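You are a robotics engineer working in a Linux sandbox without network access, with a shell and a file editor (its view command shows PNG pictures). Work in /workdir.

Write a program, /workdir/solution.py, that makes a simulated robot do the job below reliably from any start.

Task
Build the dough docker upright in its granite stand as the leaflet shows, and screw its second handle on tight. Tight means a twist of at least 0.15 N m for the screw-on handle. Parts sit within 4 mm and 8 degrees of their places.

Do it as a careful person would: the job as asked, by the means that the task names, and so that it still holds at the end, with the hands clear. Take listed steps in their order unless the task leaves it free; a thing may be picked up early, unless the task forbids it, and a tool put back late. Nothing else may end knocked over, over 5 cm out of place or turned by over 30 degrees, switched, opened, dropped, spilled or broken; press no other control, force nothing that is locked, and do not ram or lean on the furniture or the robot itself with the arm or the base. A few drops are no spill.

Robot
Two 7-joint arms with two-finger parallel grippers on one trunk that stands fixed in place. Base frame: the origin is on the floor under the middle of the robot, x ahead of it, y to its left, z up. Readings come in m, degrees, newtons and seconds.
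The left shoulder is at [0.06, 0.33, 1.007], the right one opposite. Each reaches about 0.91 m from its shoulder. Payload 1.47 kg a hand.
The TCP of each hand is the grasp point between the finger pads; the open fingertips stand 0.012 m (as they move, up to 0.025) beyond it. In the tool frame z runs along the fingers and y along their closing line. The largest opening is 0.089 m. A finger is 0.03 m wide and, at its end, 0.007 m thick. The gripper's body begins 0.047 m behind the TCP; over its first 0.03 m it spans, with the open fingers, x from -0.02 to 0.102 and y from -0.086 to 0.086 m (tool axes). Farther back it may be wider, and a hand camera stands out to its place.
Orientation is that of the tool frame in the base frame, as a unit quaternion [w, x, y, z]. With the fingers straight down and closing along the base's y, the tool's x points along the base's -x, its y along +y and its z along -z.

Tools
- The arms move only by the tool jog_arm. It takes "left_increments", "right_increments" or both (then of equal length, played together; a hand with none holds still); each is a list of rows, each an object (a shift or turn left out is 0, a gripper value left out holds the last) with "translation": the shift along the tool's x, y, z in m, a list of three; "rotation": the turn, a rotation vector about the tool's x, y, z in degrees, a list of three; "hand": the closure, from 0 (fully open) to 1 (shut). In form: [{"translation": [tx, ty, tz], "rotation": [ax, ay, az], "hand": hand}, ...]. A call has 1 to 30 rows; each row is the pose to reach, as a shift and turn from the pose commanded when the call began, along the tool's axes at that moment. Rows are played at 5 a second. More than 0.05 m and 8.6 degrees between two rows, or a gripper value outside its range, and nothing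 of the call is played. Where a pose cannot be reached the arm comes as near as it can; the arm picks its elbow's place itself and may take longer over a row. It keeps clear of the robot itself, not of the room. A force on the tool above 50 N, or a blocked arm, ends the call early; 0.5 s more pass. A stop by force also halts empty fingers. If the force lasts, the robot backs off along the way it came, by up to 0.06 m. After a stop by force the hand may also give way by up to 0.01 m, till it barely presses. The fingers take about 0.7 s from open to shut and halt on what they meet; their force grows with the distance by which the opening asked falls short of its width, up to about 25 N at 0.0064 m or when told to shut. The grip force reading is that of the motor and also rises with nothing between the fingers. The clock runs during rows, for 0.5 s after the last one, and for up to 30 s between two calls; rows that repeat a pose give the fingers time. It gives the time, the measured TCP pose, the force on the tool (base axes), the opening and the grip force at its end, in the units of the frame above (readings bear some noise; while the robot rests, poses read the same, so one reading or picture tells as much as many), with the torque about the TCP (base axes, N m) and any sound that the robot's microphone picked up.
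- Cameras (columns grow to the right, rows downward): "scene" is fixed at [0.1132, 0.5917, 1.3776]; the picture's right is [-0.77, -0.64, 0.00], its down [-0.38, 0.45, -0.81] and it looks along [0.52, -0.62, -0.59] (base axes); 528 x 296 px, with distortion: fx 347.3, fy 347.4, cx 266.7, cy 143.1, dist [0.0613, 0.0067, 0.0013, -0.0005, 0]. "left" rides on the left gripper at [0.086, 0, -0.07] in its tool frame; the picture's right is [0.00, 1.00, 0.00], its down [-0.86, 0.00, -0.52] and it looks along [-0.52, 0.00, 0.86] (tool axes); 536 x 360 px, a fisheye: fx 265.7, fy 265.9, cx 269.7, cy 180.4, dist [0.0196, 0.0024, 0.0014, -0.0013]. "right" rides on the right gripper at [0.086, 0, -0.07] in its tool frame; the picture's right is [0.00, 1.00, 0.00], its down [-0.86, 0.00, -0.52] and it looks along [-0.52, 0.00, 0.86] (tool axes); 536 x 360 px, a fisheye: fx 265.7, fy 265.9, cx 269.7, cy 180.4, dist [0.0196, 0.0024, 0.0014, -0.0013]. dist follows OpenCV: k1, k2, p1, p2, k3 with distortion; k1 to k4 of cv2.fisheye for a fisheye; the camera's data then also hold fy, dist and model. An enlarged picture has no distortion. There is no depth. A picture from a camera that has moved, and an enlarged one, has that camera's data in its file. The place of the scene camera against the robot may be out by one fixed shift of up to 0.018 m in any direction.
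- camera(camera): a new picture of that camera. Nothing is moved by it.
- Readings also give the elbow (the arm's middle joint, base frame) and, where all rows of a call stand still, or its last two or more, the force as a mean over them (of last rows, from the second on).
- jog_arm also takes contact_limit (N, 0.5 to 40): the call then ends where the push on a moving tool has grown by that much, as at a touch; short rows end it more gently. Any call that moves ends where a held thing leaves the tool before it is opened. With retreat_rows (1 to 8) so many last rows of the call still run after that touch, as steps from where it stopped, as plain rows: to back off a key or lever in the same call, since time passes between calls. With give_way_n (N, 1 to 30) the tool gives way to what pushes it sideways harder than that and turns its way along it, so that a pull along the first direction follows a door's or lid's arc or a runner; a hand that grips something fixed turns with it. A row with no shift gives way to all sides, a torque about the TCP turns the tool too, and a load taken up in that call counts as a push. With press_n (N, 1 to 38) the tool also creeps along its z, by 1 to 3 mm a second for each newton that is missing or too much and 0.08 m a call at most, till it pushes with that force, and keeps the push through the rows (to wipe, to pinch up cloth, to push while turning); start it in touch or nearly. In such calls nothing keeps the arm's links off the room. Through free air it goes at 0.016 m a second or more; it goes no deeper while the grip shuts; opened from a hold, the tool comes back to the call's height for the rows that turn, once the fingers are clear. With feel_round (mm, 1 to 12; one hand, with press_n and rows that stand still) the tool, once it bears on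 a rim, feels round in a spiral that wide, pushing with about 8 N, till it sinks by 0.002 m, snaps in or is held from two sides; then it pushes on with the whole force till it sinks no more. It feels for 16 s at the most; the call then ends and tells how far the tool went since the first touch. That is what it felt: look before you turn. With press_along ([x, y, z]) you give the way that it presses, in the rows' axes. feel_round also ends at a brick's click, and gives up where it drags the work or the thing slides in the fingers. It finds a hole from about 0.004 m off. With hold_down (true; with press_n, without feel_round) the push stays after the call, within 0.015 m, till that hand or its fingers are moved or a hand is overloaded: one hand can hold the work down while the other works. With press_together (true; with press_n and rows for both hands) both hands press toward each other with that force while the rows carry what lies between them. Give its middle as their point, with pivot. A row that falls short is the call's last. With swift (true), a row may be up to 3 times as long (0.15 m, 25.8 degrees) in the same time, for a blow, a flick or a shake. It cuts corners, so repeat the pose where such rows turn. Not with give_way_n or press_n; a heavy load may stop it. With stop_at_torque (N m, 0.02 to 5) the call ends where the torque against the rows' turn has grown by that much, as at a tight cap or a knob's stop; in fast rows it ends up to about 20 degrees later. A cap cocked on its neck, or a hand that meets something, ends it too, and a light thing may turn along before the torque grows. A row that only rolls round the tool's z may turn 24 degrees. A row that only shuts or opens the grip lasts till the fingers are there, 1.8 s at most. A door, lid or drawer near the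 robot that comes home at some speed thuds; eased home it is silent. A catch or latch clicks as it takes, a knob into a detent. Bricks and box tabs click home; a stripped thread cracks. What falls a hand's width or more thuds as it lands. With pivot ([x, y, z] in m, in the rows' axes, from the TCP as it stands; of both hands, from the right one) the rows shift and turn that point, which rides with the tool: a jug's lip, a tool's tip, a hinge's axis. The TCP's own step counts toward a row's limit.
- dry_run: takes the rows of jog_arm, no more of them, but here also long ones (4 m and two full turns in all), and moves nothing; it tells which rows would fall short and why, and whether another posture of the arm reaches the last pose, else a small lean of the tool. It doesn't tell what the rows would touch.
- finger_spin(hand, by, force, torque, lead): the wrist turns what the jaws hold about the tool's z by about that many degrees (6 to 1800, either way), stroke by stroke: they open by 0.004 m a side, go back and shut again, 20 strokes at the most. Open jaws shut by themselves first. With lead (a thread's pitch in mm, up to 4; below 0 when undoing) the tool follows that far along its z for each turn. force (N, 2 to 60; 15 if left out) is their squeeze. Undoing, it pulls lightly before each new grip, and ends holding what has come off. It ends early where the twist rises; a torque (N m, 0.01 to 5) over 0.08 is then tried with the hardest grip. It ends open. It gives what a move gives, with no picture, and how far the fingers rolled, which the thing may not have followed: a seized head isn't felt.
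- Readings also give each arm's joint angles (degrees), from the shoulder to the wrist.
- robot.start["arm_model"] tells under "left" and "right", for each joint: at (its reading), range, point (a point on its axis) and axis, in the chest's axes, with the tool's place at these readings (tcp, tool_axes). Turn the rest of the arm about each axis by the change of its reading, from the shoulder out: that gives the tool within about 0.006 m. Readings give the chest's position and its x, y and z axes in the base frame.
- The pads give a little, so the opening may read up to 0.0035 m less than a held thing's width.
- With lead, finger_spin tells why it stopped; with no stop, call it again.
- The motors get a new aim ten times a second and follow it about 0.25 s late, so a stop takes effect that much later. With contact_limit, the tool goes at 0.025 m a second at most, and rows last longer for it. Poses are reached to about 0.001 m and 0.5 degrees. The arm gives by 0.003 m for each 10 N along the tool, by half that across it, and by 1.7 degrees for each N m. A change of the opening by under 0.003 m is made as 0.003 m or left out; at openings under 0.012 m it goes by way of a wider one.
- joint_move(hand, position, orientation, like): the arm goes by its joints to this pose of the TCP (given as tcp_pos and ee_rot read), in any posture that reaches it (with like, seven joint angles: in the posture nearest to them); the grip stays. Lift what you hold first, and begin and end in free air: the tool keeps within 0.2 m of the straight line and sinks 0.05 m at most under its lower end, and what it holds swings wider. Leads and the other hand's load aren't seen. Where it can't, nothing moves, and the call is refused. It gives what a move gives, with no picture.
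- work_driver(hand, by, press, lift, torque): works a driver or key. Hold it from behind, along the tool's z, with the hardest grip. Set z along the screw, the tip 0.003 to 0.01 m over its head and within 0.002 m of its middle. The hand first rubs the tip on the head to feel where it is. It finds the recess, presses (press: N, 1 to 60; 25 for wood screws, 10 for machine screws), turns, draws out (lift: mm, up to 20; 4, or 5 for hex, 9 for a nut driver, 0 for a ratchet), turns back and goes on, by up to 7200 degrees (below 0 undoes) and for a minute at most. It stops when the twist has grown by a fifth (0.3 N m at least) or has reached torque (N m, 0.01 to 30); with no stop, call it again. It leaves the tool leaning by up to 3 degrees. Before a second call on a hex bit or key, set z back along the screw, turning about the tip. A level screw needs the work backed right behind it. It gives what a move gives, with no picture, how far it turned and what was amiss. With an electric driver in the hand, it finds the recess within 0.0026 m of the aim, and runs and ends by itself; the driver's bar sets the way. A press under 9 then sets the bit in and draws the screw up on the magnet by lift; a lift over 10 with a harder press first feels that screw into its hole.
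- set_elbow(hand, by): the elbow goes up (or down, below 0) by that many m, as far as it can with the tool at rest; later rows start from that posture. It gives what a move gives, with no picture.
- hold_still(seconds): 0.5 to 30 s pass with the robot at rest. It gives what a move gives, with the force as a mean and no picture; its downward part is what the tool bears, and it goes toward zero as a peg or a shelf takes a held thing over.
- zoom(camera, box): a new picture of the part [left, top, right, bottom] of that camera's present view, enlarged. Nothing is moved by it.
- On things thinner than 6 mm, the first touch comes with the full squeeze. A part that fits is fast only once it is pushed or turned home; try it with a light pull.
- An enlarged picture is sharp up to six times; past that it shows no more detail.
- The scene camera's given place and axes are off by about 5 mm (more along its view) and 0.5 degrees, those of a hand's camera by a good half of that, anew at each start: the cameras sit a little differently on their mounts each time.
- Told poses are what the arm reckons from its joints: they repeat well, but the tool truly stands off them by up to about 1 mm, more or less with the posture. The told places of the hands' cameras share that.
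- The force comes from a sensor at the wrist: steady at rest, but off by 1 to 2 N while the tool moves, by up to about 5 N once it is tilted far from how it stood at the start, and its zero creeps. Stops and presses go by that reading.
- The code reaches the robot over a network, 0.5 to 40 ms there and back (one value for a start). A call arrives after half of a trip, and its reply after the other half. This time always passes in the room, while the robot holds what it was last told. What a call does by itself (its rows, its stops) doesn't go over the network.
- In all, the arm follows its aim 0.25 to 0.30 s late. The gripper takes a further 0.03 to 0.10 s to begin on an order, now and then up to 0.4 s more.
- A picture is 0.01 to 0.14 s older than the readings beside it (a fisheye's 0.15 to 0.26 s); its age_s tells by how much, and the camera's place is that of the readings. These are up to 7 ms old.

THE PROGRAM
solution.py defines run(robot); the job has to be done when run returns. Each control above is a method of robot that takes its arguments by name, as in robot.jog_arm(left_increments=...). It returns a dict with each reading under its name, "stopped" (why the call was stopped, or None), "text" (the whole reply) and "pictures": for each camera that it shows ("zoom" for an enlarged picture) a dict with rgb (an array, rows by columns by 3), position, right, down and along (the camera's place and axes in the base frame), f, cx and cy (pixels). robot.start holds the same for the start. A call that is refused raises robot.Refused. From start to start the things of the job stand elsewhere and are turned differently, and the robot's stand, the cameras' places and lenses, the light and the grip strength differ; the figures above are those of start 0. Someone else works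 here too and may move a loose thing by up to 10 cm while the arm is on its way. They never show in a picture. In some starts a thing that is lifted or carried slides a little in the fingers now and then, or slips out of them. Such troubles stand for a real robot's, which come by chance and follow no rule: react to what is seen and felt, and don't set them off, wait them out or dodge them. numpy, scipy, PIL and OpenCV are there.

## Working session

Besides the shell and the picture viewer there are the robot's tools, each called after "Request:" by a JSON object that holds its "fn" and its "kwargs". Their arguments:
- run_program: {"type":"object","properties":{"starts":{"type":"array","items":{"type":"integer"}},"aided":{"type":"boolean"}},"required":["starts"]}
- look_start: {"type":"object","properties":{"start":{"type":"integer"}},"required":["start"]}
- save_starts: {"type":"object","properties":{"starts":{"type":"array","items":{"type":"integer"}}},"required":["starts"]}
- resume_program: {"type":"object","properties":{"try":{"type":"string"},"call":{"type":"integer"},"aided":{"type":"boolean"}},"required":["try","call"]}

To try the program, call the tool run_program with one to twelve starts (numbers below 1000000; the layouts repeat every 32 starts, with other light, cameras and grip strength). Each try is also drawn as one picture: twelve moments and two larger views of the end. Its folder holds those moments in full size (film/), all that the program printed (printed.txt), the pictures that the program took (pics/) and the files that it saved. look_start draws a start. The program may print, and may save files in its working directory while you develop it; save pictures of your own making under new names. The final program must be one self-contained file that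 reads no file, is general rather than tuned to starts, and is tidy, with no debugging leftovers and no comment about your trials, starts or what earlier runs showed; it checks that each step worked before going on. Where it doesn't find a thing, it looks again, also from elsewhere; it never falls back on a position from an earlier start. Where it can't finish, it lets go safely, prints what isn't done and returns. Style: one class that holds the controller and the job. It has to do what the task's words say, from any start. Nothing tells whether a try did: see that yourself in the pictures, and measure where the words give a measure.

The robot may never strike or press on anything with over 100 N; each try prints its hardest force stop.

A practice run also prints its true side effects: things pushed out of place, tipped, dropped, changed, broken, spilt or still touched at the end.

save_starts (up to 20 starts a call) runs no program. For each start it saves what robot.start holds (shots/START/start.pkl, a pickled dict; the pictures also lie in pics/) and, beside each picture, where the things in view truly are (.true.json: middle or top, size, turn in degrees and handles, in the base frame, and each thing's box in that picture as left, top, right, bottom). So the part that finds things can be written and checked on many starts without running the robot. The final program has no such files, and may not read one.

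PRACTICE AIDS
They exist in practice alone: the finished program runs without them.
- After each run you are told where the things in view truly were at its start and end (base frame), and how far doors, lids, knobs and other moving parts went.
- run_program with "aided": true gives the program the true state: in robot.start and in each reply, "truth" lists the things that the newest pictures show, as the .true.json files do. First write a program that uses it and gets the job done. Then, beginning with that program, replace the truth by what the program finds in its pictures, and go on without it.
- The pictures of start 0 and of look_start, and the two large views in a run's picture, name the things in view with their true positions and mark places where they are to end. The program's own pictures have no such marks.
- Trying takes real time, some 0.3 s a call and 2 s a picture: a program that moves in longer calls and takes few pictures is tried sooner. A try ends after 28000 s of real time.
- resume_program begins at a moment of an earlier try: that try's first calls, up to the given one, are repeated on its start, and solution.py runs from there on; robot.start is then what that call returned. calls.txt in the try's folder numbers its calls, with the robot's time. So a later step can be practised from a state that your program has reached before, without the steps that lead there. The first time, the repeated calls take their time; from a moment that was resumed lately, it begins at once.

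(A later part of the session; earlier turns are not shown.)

```bash
cd /workdir; cat src/f_job.py src/z_dev.py; cat tools/build.py
```

```text
# ------------------------------------------------------------------------------------------------ the job
SIDES = {"left": 1, "right": -1}
ORDER = [AXLE, *STACK, HANDLE]
ATTEMPTS = 12
TIGHT = 0.33


class DockerBuilder:
    """The robot's controller and the job. One hand works at a time while the other waits out of the way.

    A step that goes wrong raises RuntimeError; the part's move is then begun anew from what the cameras show."""

    def __init__(self, robot):
        self.robot, self.state = robot, dict(robot.start)
        chest = frame(robot.start["chest position"])
        chest[:3, :3] = np.array(robot.start["chest axes"]).T
        self.arms = {hand: arm_of(robot.start["arm_model"][hand], chest) for hand in SIDES}
        self.mounts = dict.fromkeys(SIDES, CAMERA)
        self.hand = "right"
        self.aim = self.tool()
        self.room, self.stand, self.loose = [Record(shape=TABLE, pose=rise(TABLE_TOP))], None, []
        self.built, self.held, self.tight = [], None, False
        self.setbacks, self.chance = 0, np.random.default_rng(0)

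    # ---- the robot's controls
    def call(self, control, **arguments):
        try:
            reply = getattr(self.robot, control)(**arguments)
        except self.robot.Refused as refusal:
            raise RuntimeError(f"{control} was refused: {refusal}") from refusal
        self.state.update(reply)
        return reply

    def reading(self, name):
        return np.array(self.state[f"{self.hand}_{name}"])

    def tool(self):
        pose = frame(self.reading("tcp_pos"))
        pose[:3, :3] = Rotation.from_quat(np.roll(self.reading("ee_rot"), -1)).as_matrix()
        return pose

    def rest(self):
        """Waits till the arm is still, and returns the upward force on the tool."""
        self.call("hold_still", seconds=0.5)
        return self.reading("mean force")[2]

    def arrived(self, stop, aim):
        """Notes where a move has left the commanded pose, and checks that the held part is still there."""
        self.aim = self.tool() if stop else aim
        if self.held and self.reading("grip_width") < GRIPS[self.held.shape.name].width - 0.007:
            self.held, self.loose = None, []
            raise RuntimeError("it left the fingers")

    def jog(self, *poses, step=0.03, turn=7.5, **options):
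        """Goes through the poses in straight lines, and returns why it was stopped, if it was."""
        path = [row for a, b in zip((self.aim, *poses), poses) for row in line(a, b, step, turn)]
        for first in range(0, len(path), 30):
            rows = [relative(self.aim, pose) for pose in path[first:first + 30]]
            rows = [{"translation": row[:3, 3].tolist(), "rotation": turn_of(row).tolist()} for row in rows]
            stop = self.call("jog_arm", **{f"{self.hand}_increments": rows}, **options)["stopped"]
            self.arrived(stop or "press_n" in options, path[first + len(rows) - 1])
            if stop:
                return stop
        return None

    def go(self, *poses):
        """A straight move through free air."""
        if self.jog(*poses) or length(self.reading("tcp_pos") - poses[-1][:3, 3]) > 0.006:
            self.aim = self.tool()
            raise RuntimeError("the arm was held up")

    def feel(self, pose, force):
        """Goes toward a pose till something pushes back, and returns how far short it ended."""
        self.jog(pose, step=0.004, contact_limit=force)
        return length(self.reading("tcp_pos") - pose[:3, 3])

    def fingers(self, opening):
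        self.call("jog_arm", **{f"{self.hand}_increments": [{"hand": 1 - opening / FULL_OPENING}]})

    def travel(self, pose, joints=None):
        """Goes to a pose by the joints, round the things that are known."""
        arm = self.arms[self.hand]
        joints = inverse(arm, pose[None])[0][0] if joints is None else joints
        way = route(arm, self.reading("joint angles"), joints, self.riding(), self.things())
        if way is None:
            raise RuntimeError("no free way for the arm")
        for posture, aim in zip(way, [*forward(arm, way)[0][:-1], pose]):
            orientation = np.roll(Rotation.from_matrix(aim[:3, :3]).as_quat(), 1)
            stop = self.call("joint_move", hand=self.hand, position=aim[:3, 3].tolist(),
                             orientation=orientation.tolist(), like=posture.tolist())["stopped"]
            self.arrived(stop, aim)
            if stop:
                raise RuntimeError("the arm was held up")

    def park(self):
        pose = downward((0.46, 0.37 * SIDES[self.hand], 1.12), 0, 15)
        if length(self.reading("tcp_pos") - pose[:3, 3]) > 0.01:
            self.travel(pose)

    def use(self, hand):
        """Parks the working hand and takes up the given one."""
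        if hand != self.hand:
            self.park()
            self.hand = hand
            self.aim = self.tool()

    # ---- what is where
    def things(self):
        if not self.stand:
            return self.room
        built = [Record(shape=part.shape, pose=self.stand.pose @ part.pose) for part in self.built]
        return [*self.room, self.stand, *built, *self.loose]

    def riding(self):
        """The hand and what it holds, as balls in the tool frame."""
        balls = hand_balls(self.reading("grip_width"))
        return np.vstack([balls, carried(self.held.pose, self.held.shape.balls)]) if self.held else balls

    def view(self, picture):
        tool = self.tool()
        return view_of(picture, tool @ self.mounts[self.hand], carried(tool, hand_balls(self.reading("grip_width"))))

    def look(self, *things):
        """An enlarged picture of the things from the working hand, as a list of one view."""
        self.rest()
        lens = view_of(self.robot.start["pictures"][self.hand], self.tool() @ self.mounts[self.hand])
        pixels = project(lens, np.vstack([apply(thing.pose, thing.shape.balls[:, :3]) for thing in things]))
        size = np.array(lens.clear.shape[::-1])
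        low, high = np.clip([pixels.min(0) - 25, pixels.max(0) + 25], 0, size)
        half = np.clip((high - low).max(), 100, size.min()) / 2
        centre = np.clip((low + high) / 2, half, size - half)
        box = np.r_[centre - half, centre + half].astype(int).tolist()
        return [self.view(self.call("zoom", camera=self.hand, box=box)["pictures"]["zoom"])]

    def calibrate(self):
        """Finds how the working hand's camera sits on its mount, from where it sees the open fingers."""
        self.fingers(FULL_OPENING)
        self.rest()
        views = [view_of(self.call("zoom", camera=self.hand, box=[left, 215, left + 80, 320])["pictures"]["zoom"],
                         CAMERA) for left in (120, 340)]
        seen = best_fit(views, FINGERS, [np.eye(4)], grid(*[np.arange(-10, 11) * MM] * 3), MM, FINGERS.slack)
        if seen.support < FINGERS.enough:
            raise RuntimeError(f"the {self.hand} camera doesn't show the fingers")
        self.mounts[self.hand] = relative(seen.pose, CAMERA)

    def overview(self):
        """Views of the working hand's half of the table, from other places after each setback."""
        side, views = SIDES[self.hand], []
        for x, y, yaw, tilt in ((0.52, 0.36, 0, 15), (0.68, 0.31, 0, 35), (0.6, 0.1, -25, 25)):
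            wander = self.chance.uniform(-0.03, 0.03, 3) * [1, 1, 0] * (self.setbacks > 0)
            self.travel(downward(wander + (x, y * side, 1.05), yaw * side, tilt))
            self.rest()
            views.append(self.view(self.call("camera", camera=self.hand)["pictures"][self.hand]))
        return views

    def survey(self):
        """Finds the furnishings, the stand and the parts that are still loose."""
        views = []
        for hand in sorted(SIDES, key=lambda hand: hand != self.hand):
            self.use(hand)
            self.fingers(FULL_OPENING)
            views += self.overview()
        self.room, self.stand, self.loose = scene_in(views, ORDER[len(self.built):], self.setbacks // 3)

    # ---- planning
    def goals(self, shape):
        """Where a part may go next: its place on the docker, else a free spot from which to take it anew."""
        spins = np.array([spin(turn) for turn in range(0, 360, {AXLE.name: 90, WHEEL.name: 30}.get(shape.name, 15))])
        tip = SOCKET_FLOOR + AXLE_LENGTH
        if shape is AXLE:
            ends, over = [SOCKET_FLOOR], STAND_HEIGHT
        elif shape is HANDLE:
            ends, over = [tip], tip
        else:
            ends, over = [max(tip - depth, self.next_height() + 0.003) for depth in (0.06, 0.045, 0.035, 0.025)], tip
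        poses = np.concatenate([self.stand.pose @ rise(end) @ spins for end in ends])
        falls = poses[:, 2, 3] - poses[:, 2, 3].min()
        yield Record(final=True, poses=poses, costs=20 * falls, over=self.stand.pose[2, 3] + over + 0.012)
        spots, costs = free_spots(self.things(), self.stand)
        for stance in stances(shape):
            poses = np.array([frame(spot, (0, 0, turn)) @ stance for spot in spots for turn in range(0, 360, 30)])
            yield Record(final=False, poses=poses, costs=np.repeat(costs, 12), over=BOARD_TOP + 0.05)

    def dither(self, costs):
        """Costs with some chance added after setbacks, so that the same move isn't tried over and over."""
        return costs + self.chance.uniform(0, 0.4 * self.setbacks, len(costs))

    def plan_pick(self, part):
        """The hand and grip that bring a part nearest to its place."""
        grips, things = GRIPS[part.shape.name], self.things()
        tools, picks = part.pose @ grips.poses, []
        for hand, arm in self.arms.items():
            costs, joints = efforts(arm, picking(part, tools, things))
            costs = self.dither(costs + grips.costs) + 0.3 * (hand != self.hand)
            picks += [(costs[i], hand, i, joints[0, i]) for i in np.flatnonzero(np.isfinite(costs))]
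        for goal in self.goals(part.shape):
            best, tried = Record(cost=np.inf), set()
            for cost, hand, i, joints in sorted(picks, key=lambda pick: pick[0]):
                if cost < best.cost and (hand, grips.families[i]) not in tried:
                    tried.add((hand, grips.families[i]))
                    cost += plan_placing(self.arms[hand], part.shape, grips.poses[i], goal, things).cost
                    if cost < best.cost:
                        best = Record(cost=cost, hand=hand, grip=grips.poses[i], joints=joints)
            if np.isfinite(best.cost):
                return best
        raise RuntimeError("no hand can take it where it lies")

    # ---- fetching a part
    def see(self, part, poses, reach):
        """Looks for a part near where it should be."""
        views = self.look(part)
        step = max(0.0015, reach / 8)
        seen = settled(views, best_fit(views, part.shape, poses, around(reach, step), step, part.shape.slack))
        if seen.support < part.shape.enough:
            raise RuntimeError("it isn't where it was seen")
        return seen

    def scout(self, part):
        """Brings a camera near a part, and returns the part as seen from there."""
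        balls = carried(part.pose, part.shape.balls)[:, :3]
        away = 0.085 + 0.5 * length(np.ptp(balls, axis=0))
        stands = grid(range(0, 360, 30), (0, 15, 50, 65), (away, away + 0.05))
        tools = np.array([downward(balls.mean(0), yaw, tilt) @ frame((0.25 * far, 0, -far)) for yaw, tilt, far in stands])
        options = []
        for hand, arm in self.arms.items():
            costs, joints = efforts(arm, [(tools, hand_balls(FULL_OPENING), [*self.things(), part])])
            costs = self.dither(costs + 10 * stands[:, 2] + np.abs(stands[:, 1] - 15) / 100)
            costs += 4 * length(balls.mean(0) - arm.points[0])
            options.append((costs.min(), hand, tools[costs.argmin()], joints[0, costs.argmin()]))
        cost, hand, pose, joints = min(options, key=lambda option: option[0])
        if not np.isfinite(cost):
            raise RuntimeError("no camera gets near it")
        self.use(hand)
        self.fingers(FULL_OPENING)
        self.travel(pose, joints)
        place = middle_of(part) * [1, 1, 0]
        rests = [shifted(rest, place) for rest in part.shape.rests if part.shape in STACK]
        return self.see(part, [part.pose, *rests], 0.016)

    def fetch(self, shape):
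        if not any(part.shape is shape for part in self.loose):
            self.survey()
        parts = [part for part in self.loose if part.shape is shape]
        if not parts:
            raise RuntimeError("it is nowhere to be seen")
        chosen = parts[self.setbacks // 2 % len(parts)]
        self.loose = [part for part in self.loose if part is not chosen]
        part = self.scout(chosen)
        plan, grips = self.plan_pick(part), GRIPS[shape.name]
        self.use(plan.hand)
        self.fingers(FULL_OPENING)
        self.travel(backed(part.pose @ plan.grip), plan.joints)
        part = self.see(part, [part.pose], 0.008)
        grasp = part.pose @ plan.grip
        self.fingers(grips.opening)
        self.go(backed(grasp, APPROACH / 2))
        if self.feel(grasp, 5) > 0.003:
            raise RuntimeError("the fingers met something on the way to it")
        self.fingers(0)
        if abs(self.reading("grip_width") - grips.width) > 0.004:
            raise RuntimeError("the fingers didn't close on it")
        self.held = Record(shape=shape, pose=relative(self.tool(), part.pose), tries=0)
        self.held.pose[1, 3] -= middle_of(self.held)[1]
        self.go(lifted(self.aim))

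    # ---- delivering it
    def next_height(self):
        return SOCKET_FLOOR + FLANGE_TOP + RING_HEIGHT * (len(self.built) - 1)

    def sight(self, final):
        """Measures how the part sits in the fingers and, before the docker, where its place is."""
        part = Record(shape=self.held.shape, pose=self.tool() @ self.held.pose)
        mark = Record(shape=STUD, pose=self.stand.pose @ rise(SOCKET_FLOOR)) if self.built else self.stand
        views = self.look(part, mark) if final else self.look(part)
        self.held.pose = relative(self.tool(), in_fingers(views, part, self.tool()).pose)
        if final:
            seen = best_fit(views, mark.shape, [mark.pose], around(0.01, MM), MM, mark.shape.slack)
            if seen.support < mark.shape.enough:
                self.stand.lost = True
                raise RuntimeError(f"the {mark.shape.name} isn't where it was seen")
            self.stand.pose = seen.pose @ rise(-SOCKET_FLOOR * bool(self.built))

    def plan_delivery(self):
        for goal in self.goals(self.held.shape):
            if goal.final and self.held.tries > 3:
                continue
            plan = plan_placing(self.arms[self.hand], self.held.shape, np.linalg.inv(self.held.pose), goal, self.things())
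            if np.isfinite(plan.cost):
                return plan
        raise RuntimeError("there is nowhere to put it")

    def deliver(self):
        """Brings the held part to its place, or else puts it down to be taken anew."""
        shape = self.held.shape
        self.held.tries += 1
        plan = self.plan_delivery()
        self.travel(plan.lookout, plan.joints)
        self.sight(plan.final)
        place = plan.place.copy()
        if plan.final:
            place[:2, 3] = self.stand.pose[:2, 3]
        down = place @ np.linalg.inv(self.held.pose)
        self.go(shifted(down, UP * plan.descent))
        if not plan.final:
            self.feel(shifted(down, -0.003 * UP), 2.5)
            self.release()
            self.loose.insert(0, Record(shape=shape, pose=place))
        elif shape is AXLE:
            self.seat_axle(down)
        elif shape is HANDLE:
            self.start_handle(down)
        else:
            self.thread_ring(down)

    def release(self):
        opening, self.held = GRIPS[self.held.shape.name].opening, None
        self.fingers(opening)
        self.go(backed(self.aim))

    def confirm(self, shape, pose):
        """Checks that a part sits on the docker at a pose in the stand's frame, and counts it as built."""
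        part = Record(shape=shape, pose=self.stand.pose @ pose)
        views = self.look(part)
        seen = best_fit(views, shape, [part.pose], around(0.003, MM), MM, shape.slack)
        self.built.append(Record(shape=shape, pose=pose))

    def seat_axle(self, down):
        if self.feel(shifted(down, -0.004 * UP), 5) > 0.008:
            raise RuntimeError("it didn't go into the socket")
        self.release()
        self.confirm(AXLE, rise(SOCKET_FLOOR))

    def thread_ring(self, down):
        shape = self.held.shape
        if self.feel(down, 4) > 0.004:
            raise RuntimeError("it didn't go onto the axle")
        self.release()
        self.confirm(shape, rise(self.next_height()))

    def twisted(self, pose, degrees):
        """A pose screwed clockwise about the docker's axis."""
        axis = self.stand.pose[:3, 3]
        return frame(axis - UP * THREAD_PITCH * degrees / 360, (0, 0, -degrees)) @ shifted(pose, -axis)

    def stroke(self, degrees, pace=7.5, **options):
        """Turns the hand about the docker's axis, and returns how far it got."""
        start, count = self.aim, int(np.ceil(abs(degrees) / pace))
        self.jog(*[self.twisted(start, degrees * (i + 1) / count) for i in range(count)], turn=8.5, **options)
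        return -turn_of(self.tool() @ np.linalg.inv(start))[2]

    def start_handle(self, down):
        """Sets the handle on the stud and turns it till the thread has taken; only then is it let go."""
        weight = self.rest()
        self.feel(shifted(down, -0.006 * UP), 3)
        self.stroke(STROKE, press_n=5, press_along=(-UP @ self.aim[:3, :3]).tolist())
        seated = self.tool()
        self.go(shifted(seated, 0.004 * UP))
        if self.rest() > weight - 0.9:
            raise RuntimeError("the thread didn't take")
        self.go(shifted(seated, 0.001 * UP))
        self.built.append(Record(shape=HANDLE, pose=relative(self.stand.pose, self.tool() @ self.held.pose)))
        self.held = None

    def tighten(self):
        """Screws the handle down stroke by stroke: fast while it runs free, slowly once it bears."""
        turned, bearing = 0.0, False
        for _ in range(45):
            self.fingers(0.052)
            self.go(*[self.twisted(self.aim, -back) for back in range(10, STROKE + 1, 10)])
            self.aim = shifted(self.aim, 0)
            self.rest()
            idle = self.reading("torque")[2]
            self.fingers(0)
            left = STROKE
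            for _ in range(8):
                twist = self.reading("torque")[2] - idle
                got = self.stroke(left, 2 if bearing else 7.5, stop_at_torque=max(0.03, TIGHT + 0.03 - twist) if bearing else 0.12)
                turned, left = turned + got, left - got
                self.rest()
                twist = self.reading("torque")[2] - idle
                bearing = twist > 0.1
                if twist > TIGHT:
                    self.tight = True
                    self.fingers(0.052)
                    self.go(backed(self.aim))
                    return
                if left < 2:
                    break
        raise RuntimeError("the handle doesn't get tight")

    # ---- the whole
    def recover(self):
        """Gets the hand free after a setback."""
        if not self.held:
            self.fingers(min(self.reading("grip_width") + 0.016, FULL_OPENING))
        self.jog(lifted(self.aim) if self.held else backed(self.aim))

    def add_next(self):
        count, self.setbacks = len(self.built), 0
        for _ in range(ATTEMPTS):
            try:
                if not self.held:
                    self.fetch(ORDER[count])
                self.deliver()
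            except RuntimeError as setback:
                print(f"{ORDER[count].name}: {setback}")
                self.setbacks += 1
                self.recover()
            if len(self.built) > count:
                return
        raise RuntimeError(f"the {ORDER[count].name} can't be put in place")

    def build(self):
        for self.hand in SIDES:
            self.aim = self.tool()
            self.go(shifted(self.aim, UP * (1.1 - self.aim[2, 3])))
        for self.hand in SIDES:
            self.aim = self.tool()
            self.park()
            self.calibrate()
        try:
            while len(self.built) < len(ORDER):
                self.add_next()
            self.tighten()
        except RuntimeError as failure:
            print(f"Not done: {failure}")
        self.park()


def run(robot):
    DockerBuilder(robot).build()


# ================================================================ development hooks
import pickle, time, os, builtins, traceback
_log = open("log.txt", "w")
def log(*a): builtins.print(*a, file=_log, flush=True)
def print(*a): builtins.print(*a); log("PRINT", *a)
np.set_printoptions(suppress=True, linewidth=250, precision=4)
_B = DockerBuilder; _ME = []; _N = [0]; _LOOKS = []
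_call = _B.call
def _logged_call(self, control, **k):
    _ME[:] = [self]; _N[0] += 1
    try: r = _call(self, control, **k)
    except RuntimeError as e: log(_N[0], control, "REFUSED", e); raise
    h = self.hand; s = self.state
    opts = {a: (np.round(b, 2).tolist() if not isinstance(b, str) else b) for a, b in k.items() if "incre" not in a and a not in ("position", "orientation", "hand", "seconds", "camera")}
    rows = k.get(h + "_increments")
    if rows: opts["n"] = len(rows); opts.update({"hand": round(rows[0]["hand"], 2)} if "hand" in rows[0] else {})
    if control in ("zoom", "camera"): log(_N[0], control, h, opts)
    else: log(_N[0], control, h[0], opts, "t", s["time"], s[h + "_tcp_pos"], "q", np.round(s[h + "_joint angles"]).astype(int).tolist(), "w", s[h + "_grip_width"], "F", s.get(h + "_mean force") if control == "hold_still" else s[h + "_wrist_force"], "Tz", s[h + "_torque"][2], ("STOP " + r["stopped"]) if r["stopped"] else "", *[l for l in r["text"].split("\n") if "sound" in l or "heard" in l or "felt" in l or "short" in l])
    return r
_B.call = _logged_call
_view_of = view_of
def view_of(picture, pose, hiding=()):
    v = _view_of(picture, pose, hiding); v.number = _N[0]; v.hiding = hiding
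    return v
def _truth(name, c):
    tr = _ME[0].state.get("truth") or []
    tr = [t for t in (tr["things"] if isinstance(tr, dict) else tr) if name.split()[-1] in t["name"]]
    if not tr: return ""
    t = min(tr, key=lambda t: length(c - t["centre"]))
    return f"ERR {np.round((c - t['centre']) * 1000, 1)} T{t['tilt']} Y{t['yaw']}"
def _tell(tag, t):
    so = np.array(t.shape.solids); c = apply(t.pose, np.array([0, 0, (so[:, 0].min() + so[:, 1].max()) / 2]))
    log("   ", tag, t.shape.name, c, "sup %.2f tilt %.1f hd %.1f" % (t.support, angle(t.pose[:3, 2], UP), heading(t.pose[:3, 0])), _truth(t.shape.name, c))
_DEPTH = [0]
def _wrap_fit(name):
    inner = globals()[name]
    def outer(views, *a, **k):
        _DEPTH[0] += 1; t0 = time.process_time()
        try: r = inner(views, *a, **k)
        finally: _DEPTH[0] -= 1
        if not _DEPTH[0]:
            found = [*r[0][1:], r[1], *r[2]] if name == "scene_in" else [r]
            for t in found: _tell(name, t)
            if time.process_time() - t0 > 3: log("    cpu", name, round(time.process_time() - t0, 1))
            _LOOKS.append(dict(kind=name, views=[dict(number=v.number, hiding=v.hiding, pose=v.pose) for v in views], tool=_ME[0].tool(), found=[(t.shape.name, t.pose, t.support) for t in found], args=[(x.shape.name, x.pose) if isinstance(x, Record) and hasattr(x, "pose") else x.name if isinstance(x, Record) else None if name == "scene_in" else x for x in a[:2]], truth=_ME[0].state.get("truth")))
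            pickle.dump(_LOOKS, open("looks.pkl", "wb"))
        return r
    globals()[name] = outer
for _name in ("best_fit", "settled", "in_fingers", "scene_in"): _wrap_fit(_name)
def _wrap_method(name, show):
    inner = getattr(_B, name)
    def outer(self, *a, **k):
        t0 = time.process_time(); r = inner(self, *a, **k)
        log("  >", name, show(self, r, *a), "cpu %.1f" % (time.process_time() - t0)); return r
    setattr(_B, name, outer)
_wrap_method("plan_pick", lambda s, r, p: f"{p.shape.name} {r.hand} cost {r.cost:.2f} tilt {angle(r.grip[:3, 2], -UP):.0f} at {r.grip[:3, 3]}")
_wrap_method("plan_delivery", lambda s, r: f"final {r.final} cost {r.cost:.2f} place {r.place[:3, 3]} q {r.joints.round()}")
_wrap_method("calibrate", lambda s, r: f"{relative(CAMERA, s.mounts[s.hand])[:3, 3] * 1000} {turn_of(relative(CAMERA, s.mounts[s.hand]))}")
_wrap_method("add_next", lambda s, r: f"======== built {len(s.built)} setbacks {s.setbacks}")
_run = run
def run(robot):
    try: _run(robot)
    except Exception: builtins.print(traceback.format_exc()[-1500:]); log(traceback.format_exc())
import glob,sys
fs=sorted(glob.glob('/workdir/src/[a-y]_*.py'))+(['/workdir/src/z_dev.py'] if 'dev' in sys.argv else [])+[a for a in sys.argv[1:] if a.endswith('.py')]
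s=''.join(open(f).read() for f in fs)
compile(s,'solution.py','exec'); open('/workdir/solution.py','w').write(s); print(len(s.splitlines()),'lines')
```

```bash
cd /workdir; ls runs; ls runs/017_start13 | head; grep -n -E "PRINT|built|plan_|STOP|REFUSED|cpu" runs/017_start13/log.txt | cut -c1-220 | head -120
```

```text
002_start1
003_start0
004_start13
005_start13
006_start14
006_start3
006_start6
006_start9
007_start13
008_start13
009_start13
010_start13
011_start13
012_start13
013_start13
014_start13
015_start13
016_start13
017_start13
calls.txt
film
film.png
log.txt
looks.pkl
pics
printed.txt
solution.py
9:  > calibrate [-0.1023  1.2216 -7.1206] [ 0.1555  0.1401 -0.172 ] cpu 0.3
16:  > calibrate [ 2.8189 -1.4883  4.4523] [ 0.0604 -0.0232 -0.4356] cpu 0.4
60:    cpu scene_in 20.0
68:  > plan_pick axle right cost 0.15 tilt 25 at [-0.0032  0.0019  0.193 ] cpu 3.4
80:  > plan_delivery final True cost 0.09 place [ 0.6421 -0.0375  0.7473] q [ 19.  14.   0. 103.  23.  47. -57.] cpu 0.1
87:52 jog_arm r {'contact_limit': 5, 'n': 13} t 83.3 [0.6415, -0.0401, 0.9416] q [21, 23, 2, 98, 23, 42, -55] w 0.01 F [-0.2, 0.1, 0.0] Tz -0.01 STOP stopped in row 13 (right hand): the force on the tool changed by as mu
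93:  > add_next ======== built 1 setbacks 0 cpu 26.9
101:  > plan_pick spiked wheel left cost 0.98 tilt 15 at [-0.0003 -0.0003  0.0264] cpu 0.8
113:  > plan_delivery final True cost 0.02 place [ 0.6424 -0.0379  0.8993] q [ 31.  22.   0.  87.   4.  56. -14.] cpu 0.2
126:  > add_next ======== built 2 setbacks 0 cpu 3.7
134:  > plan_pick red spacer right cost 1.09 tilt 15 at [-0.0009  0.0009  0.0292] cpu 1.1
146:  > plan_delivery final True cost 0.17 place [ 0.641  -0.0384  0.8992] q [26. 14.  0. 99.  2. 53. -8.] cpu 0.2
159:  > add_next ======== built 3 setbacks 0 cpu 4.0
167:  > plan_pick spiked wheel left cost 1.06 tilt 15 at [-0.0003 -0.0003  0.0264] cpu 0.7
179:  > plan_delivery final True cost 0.02 place [ 0.641  -0.0386  0.8992] q [ 31.  22.   0.  88.   4.  56. -14.] cpu 0.2
192:  > add_next ======== built 4 setbacks 0 cpu 4.2
200:  > plan_pick red spacer right cost 1.25 tilt 15 at [-0.     -0.0012  0.0292] cpu 1.7
212:  > plan_delivery final True cost 0.17 place [ 0.6413 -0.0375  0.8992] q [26. 14.  0. 98.  2. 53. -7.] cpu 0.3
225:  > add_next ======== built 5 setbacks 0 cpu 5.7
233:  > plan_pick spiked wheel left cost 1.05 tilt 15 at [-0.0001 -0.0005  0.0264] cpu 0.7
245:  > plan_delivery final True cost 0.02 place [ 0.6414 -0.0386  0.8992] q [ 31.  22.   0.  87.   3.  56. -13.] cpu 0.3
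246:163 joint_move l {'like': [30.8, 22.15, 0.0, 87.37, 3.5, 55.9, -13.25]} t 246.6 [0.6164, 0.2296, 0.8904] q [14, 16, -1, 113, -15, 41, 54] w 0.0 F [1.4, 0.8, 0.2] Tz -0.03 STOP stopped (left hand): the held thing left
247:PRINT spiked wheel: it left the fingers
288:    cpu scene_in 14.8
296:  > plan_pick spiked wheel left cost 1.23 tilt 15 at [-0.0003 -0.0003  0.0264] cpu 1.1
308:  > plan_delivery final True cost 0.02 place [ 0.6417 -0.0372  0.8984] q [ 31.  22.   0.  87.   4.  56. -14.] cpu 0.2
321:  > add_next ======== built 6 setbacks 1 cpu 25.3
329:  > plan_pick red spacer right cost 1.09 tilt 15 at [-0.0012  0.0003  0.0292] cpu 0.7
341:  > plan_delivery final True cost 0.17 place [ 0.6411 -0.0379  0.8984] q [26. 14. -0. 98.  3. 53. -8.] cpu 0.3
355:  > add_next ======== built 7 setbacks 0 cpu 4.2
363:  > plan_pick spiked wheel left cost 1.02 tilt 15 at [ 0.0003 -0.0003  0.0264] cpu 0.8
375:  > plan_delivery final True cost 0.02 place [ 0.6413 -0.0388  0.8984] q [ 31.  22.   0.  88.   4.  56. -13.] cpu 0.2
388:  > add_next ======== built 8 setbacks 0 cpu 3.7
396:  > plan_pick red spacer right cost 1.16 tilt 15 at [-0.0006  0.0011  0.0292] cpu 1.2
408:  > plan_delivery final True cost 0.17 place [ 0.6404 -0.0378  0.8984] q [26. 14.  0. 98.  2. 53. -8.] cpu 0.3
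421:  > add_next ======== built 9 setbacks 0 cpu 4.3
429:  > plan_pick spiked wheel left cost 1.23 tilt 15 at [-0.0001  0.0005  0.0264] cpu 1.0
440:293 jog_arm l {'n': 2} t 437.2 [0.4369, 0.4214, 0.8344] q [-10, -1, -10, 143, 22, 42, -111] w 0.0312 F [0.1, -0.4, -0.1] Tz 0.0 STOP stopped in row 2 (left hand): the held thing left the tool; the commanded pose is n
441:PRINT spiked wheel: it left the fingers
478:    cpu scene_in 13.2
486:  > plan_pick spiked wheel right cost 1.48 tilt 15 at [0.0005 0.0001 0.0264] cpu 0.8
499:  > plan_delivery final True cost 0.02 place [ 0.6423 -0.0375  0.898 ] q [28. 15. -0. 98. -4. 53. 13.] cpu 0.2
512:  > add_next ======== built 10 setbacks 1 cpu 23.4
519:  > plan_pick red spacer right cost 1.38 tilt 15 at [ 0.0003 -0.0012  0.0292] cpu 1.7
530:PRINT red spacer: the fingers didn't close on it
539:  > plan_pick red spacer right cost 1.55 tilt 10 at [-0.0036 -0.001   0.0284] cpu 1.5
551:  > plan_delivery final True cost 0.19 place [ 0.6404 -0.0385  0.906 ] q [26. 17. -0. 93.  1. 61. -7.] cpu 0.2
564:  > add_next ======== built 11 setbacks 1 cpu 7.3
572:  > plan_pick spiked wheel left cost 1.21 tilt 15 at [-0.0001  0.0005  0.0264] cpu 0.7
584:  > plan_delivery final True cost 0.02 place [ 0.6406 -0.0389  0.915 ] q [ 31.  22.   0.  88.   3.  56. -13.] cpu 0.2
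597:  > add_next ======== built 12 setbacks 0 cpu 4.1
629:    cpu scene_in 13.3
636:  > plan_pick red spacer right cost 1.26 tilt 15 at [ 0.0003 -0.0012  0.0292] cpu 1.5
648:  > plan_delivery final True cost 0.18 place [ 0.6424 -0.0378  0.9241] q [26. 14.  0. 98.  2. 53. -8.] cpu 0.3
661:  > add_next ======== built 13 setbacks 0 cpu 21.3
669:  > plan_pick spiked wheel right cost 1.32 tilt 15 at [0.0005 0.0001 0.0264] cpu 0.8
682:  > plan_delivery final True cost 0.02 place [ 0.6405 -0.0388  0.9331] q [28. 14. -0. 99. -4. 52. 13.] cpu 0.2
695:  > add_next ======== built 14 setbacks 0 cpu 4.4
702:  > plan_pick steel collar right cost 1.30 tilt 15 at [0.     0.0012 0.0291] cpu 1.7
714:  > plan_delivery final True cost 0.04 place [ 0.6405 -0.0388  0.9421] q [25. 14.  0. 99.  3. 53. -8.] cpu 0.3
727:  > add_next ======== built 15 setbacks 0 cpu 4.5
734:  > plan_pick screw-on handle right cost 2.36 tilt 70 at [-0.0186  0.      0.0638] cpu 9.5
746:  > plan_delivery final False cost 0.88 place [0.4998 0.0633 0.74  ] q [ 52.  37.   0. 138.  23. -66.  -2.] cpu 0.4
753:507 jog_arm r {'contact_limit': 2.5, 'n': 16} t 762.9 [0.485, 0.0551, 0.8032] q [52, 49, 1, 132, 23, -71, 0] w 0.026 F [-0.2, -0.6, 0.4] Tz 0.06 STOP stopped in row 16 (right hand): the force on the tool changed by a
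764:  > plan_pick screw-on handle left cost 0.26 tilt 20 at [-0.003   0.      0.0653] cpu 1.8
776:  > plan_delivery final True cost 0.08 place [ 0.6404 -0.0386  0.9581] q [ 39.  22.  -0.  82. -15.  62.  47.] cpu 0.2
782:PRINT screw-on handle: the axle's stud isn't where it was seen
784:  > plan_delivery final True cost 0.08 place [ 0.6404 -0.0386  0.9581] q [ 39.  23.  -0.  81. -13.  63.  46.] cpu 0.2
796:PRINT screw-on handle: the thread didn't take
798:  > plan_delivery final True cost 0.08 place [ 0.6396 -0.038   0.9581] q [ 38.  24.  -0.  78. -13.  65.  45.] cpu 0.3
805:PRINT screw-on handle: the arm was held up
807:PRINT Not done: the screw-on handle can't be put in place
```

```bash
cd /workdir; cat tools/lk.py tools/off.py tools/sv.py tools/lst.py; ls shots
```

```text
from off import *
SH={s.name:s for s in (WHEEL,SPACER,COLLAR,HANDLE,AXLE,STAND,HOLDER,BOARD,LEAFLET,WALL,STUD,FINGERS)}
def rundir(n,s=None): return sorted(glob.glob(f'/workdir/runs/{int(n):03d}_start{s if s is not None else "*"}'))[0]
def looks(d):
    L=pickle.load(open(d+'/looks.pkl','rb'))
    nums=[int(l.split()[0]) for l in open(d+'/log.txt') if len(l.split())>1 and l.split()[1] in('zoom','camera') and 'REFUSED' not in l]
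    fs=[f for f in sorted(glob.glob(d+'/pics/*.png'),key=lambda f:int(f.split('/')[-1].split('_')[0])) if not f.split('/')[-1].startswith('000_')]
    m=dict(zip(nums[::-1],fs[::-1])) if len(fs)>=len(nums) else dict(zip(nums,fs))
    for l in L:
        for v in l['views']: v['file']=m.get(v['number'])
        l['n']=l['views'][-1]['number']
    return L
def vw(l): return [view_of(load(v['file']),v['pose'],v['hiding']) for v in l['views']]
def things(l): return [Record(shape=SH[n],pose=p,support=s) for n,p,s in l['found']]
if __name__=='__main__':
    d=rundir(sys.argv[1]); L=looks(d); want=[int(a) for a in sys.argv[2:] if a.isdigit()]; names=[a for a in sys.argv[2:] if not a.isdigit()]
    ims=[]
    for n in sorted({l['n'] for l in L}):
        ls=[l for l in L if l['n']==n]
        if want and n not in want: continue
        if names and not any(a in l['kind']+l['found'][0][0] for l in ls for a in names if l['kind']!='scene_in' or a=='scene'): continue
        if any(l['kind']=='settled' for l in ls): ls=[l for l in ls if l['kind']=='settled']
        for v in vw(ls[0]):
            im=draw(v,[t for l in ls for t in things(l)],gamma=0.8); cv2.putText(im,f"{n} "+' '.join('%.2f'%t.support for l in ls for t in things(l)[:2]),(5,25),0,0.8,(0,255,255),2); ims.append(im)
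    k=len(ims); tile(ims,min(k,3) if k<=6 else 4 if k<=12 else 5,size=None if k<=6 else 400 if k<=12 else 320)
import os; os.environ['OMP_NUM_THREADS']='1'; os.environ['OPENBLAS_NUM_THREADS']='1'
import sys,pickle,json,glob,time
for _f in sorted(glob.glob('/workdir/src/[a-y]_*.py')): exec(compile(open(_f).read(),_f,'exec'),globals())
cv2.setNumThreads(1)
np.set_printoptions(suppress=True,linewidth=200)
def draw(view,things,sc=1,gamma=1):
    im=cv2.resize(np.clip(255*(view.rgb/255)**gamma*(0.6+0.4*view.clear[...,None]),0,255).astype(np.uint8)[...,::-1],None,fx=sc,fy=sc,interpolation=cv2.INTER_CUBIC).copy()
    for t in things:
        for u in drawn_edges(view,t.shape,t.pose)[1]:
            if np.abs(u).max()<2000: cv2.circle(im,tuple(int(round(16*((a+0.5)*sc-0.5))) for a in u),14,(0,255,0),-1,shift=4)
    return im
def tile(ims,cols,out='/workdir/out/m.png',size=None):
    if size: ims=[cv2.resize(i,(size,int(size*i.shape[0]/i.shape[1])),interpolation=cv2.INTER_AREA) for i in ims]
    h=max(i.shape[0] for i in ims); w=max(i.shape[1] for i in ims); rows=(len(ims)+cols-1)//cols
    M=np.zeros((rows*h,cols*w,3),np.uint8)
    for k,i in enumerate(ims):
        r,c=divmod(k,cols); M[r*h:r*h+i.shape[0],c*w:c*w+i.shape[1]]=i
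    cv2.imwrite(out,M)
def truth(s):
    seen={}
    for f in glob.glob(f'/workdir/shots/{s%32}/pics/*.true.json'):
        for t in json.load(open(f))['things']: seen[(t['name'],tuple(t['centre']))]=t
    return list(seen.values())
def load(png):
    j=json.load(open(png.replace('.png','.json'))); j['rgb']=cv2.imread(png)[...,::-1].copy(); return j
from off import *
def views_of(d):
    vs=[]
    for f in sorted(glob.glob(d+'/pics/*.png')):
        if ('left' in f or 'right' in f) and '000_' not in f:
            p=load(f); v=view_of(p,np.eye(4),[]); tool=v.pose@np.linalg.inv(CAMERA)
            vs.append(view_of(p,np.eye(4),carried(tool,hand_balls(FULL_OPENING))))
    return vs[:6]
def report(s,things):
    tr=truth(s); out=[]
    for t in things:
        c=apply(t.pose,np.array([0,0,(min(x[0] for x in t.shape.solids)+max(x[1] for x in t.shape.solids))/2]))
        cand=[u for u in tr if t.shape.name.split()[-1] in u['name']]
        e=''
        if cand:
            u=min(cand,key=lambda u:length(c-u['centre'])); e=f"err {np.round((c-u['centre'])*1000).astype(int)} T{u['tilt']}"
        out.append(f"   {t.shape.name:15s} {c.round(3)} sup {t.support:.2f} tilt {angle(t.pose[:3,2],UP):.0f} hd {heading(t.pose[:3,0]):.0f} {e}")
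    print('\n'.join(out))
if __name__=='__main__':
  for s in map(int,sys.argv[1:]):
    vs=views_of(f'runs/006_start{s}'); print('start',s); things=[]
    for shape,n,lo,hi in ((BOARD,2,(0.45,-0.6),(0.8,0.55)),(LEAFLET,1,(0.72,-0.3),(1.1,0.3)),(STAND,1,(0.4,-0.3),(0.85,0.3)),(HOLDER,1,(0.5,-0.7),(0.95,-0.1)),(AXLE,1,(0.5,-0.7),(1,0.6)),(HANDLE,1,(0.5,-0.7),(1,0.6)),(WHEEL,7,(0.4,-0.7),(1,0.6)),(SPACER,6,(0.4,-0.7),(1,0.6)),(COLLAR,1,(0.4,-0.7),(1,0.6))):
        t0=time.time(); shape.enough=0
        f=find(vs,shape,lo,hi,n+1,[t for t in things if t.shape is not BOARD]); print(' ',shape.name,round(time.time()-t0,1)); report(s,f); things+=f[:n]
    tile([draw(v,things,1.5) for v in vs],2)
import json,sys,glob
for s in sys.argv[1:]:
    seen={}
    for f in glob.glob(f'shots/{s}/pics/*.true.json'):
        for t in json.load(open(f))['things']:
            seen[(t['name'],tuple(t['centre']))]=t
    print('start',s)
    names={}
    for k,t in sorted(seen.items()):
        names.setdefault(t['name'],[]).append(t)
    for n,ts in names.items():
        print('  ',n,len(ts),ts[0]['size'],' '.join(f"({t['centre'][0]:.3f},{t['centre'][1]:.3f},{t['centre'][2]:.3f} y{t['yaw']:.0f}"+(f" T{t['tilt']}" if t['tilt'] else '')+")" for t in ts), [k for k in ts[0] if k not in('name','centre','size','yaw','tilt','foot_top_z','box')])
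0
1
10
11
12
13
14
15
2
3
4
5
6
7
8
9
```

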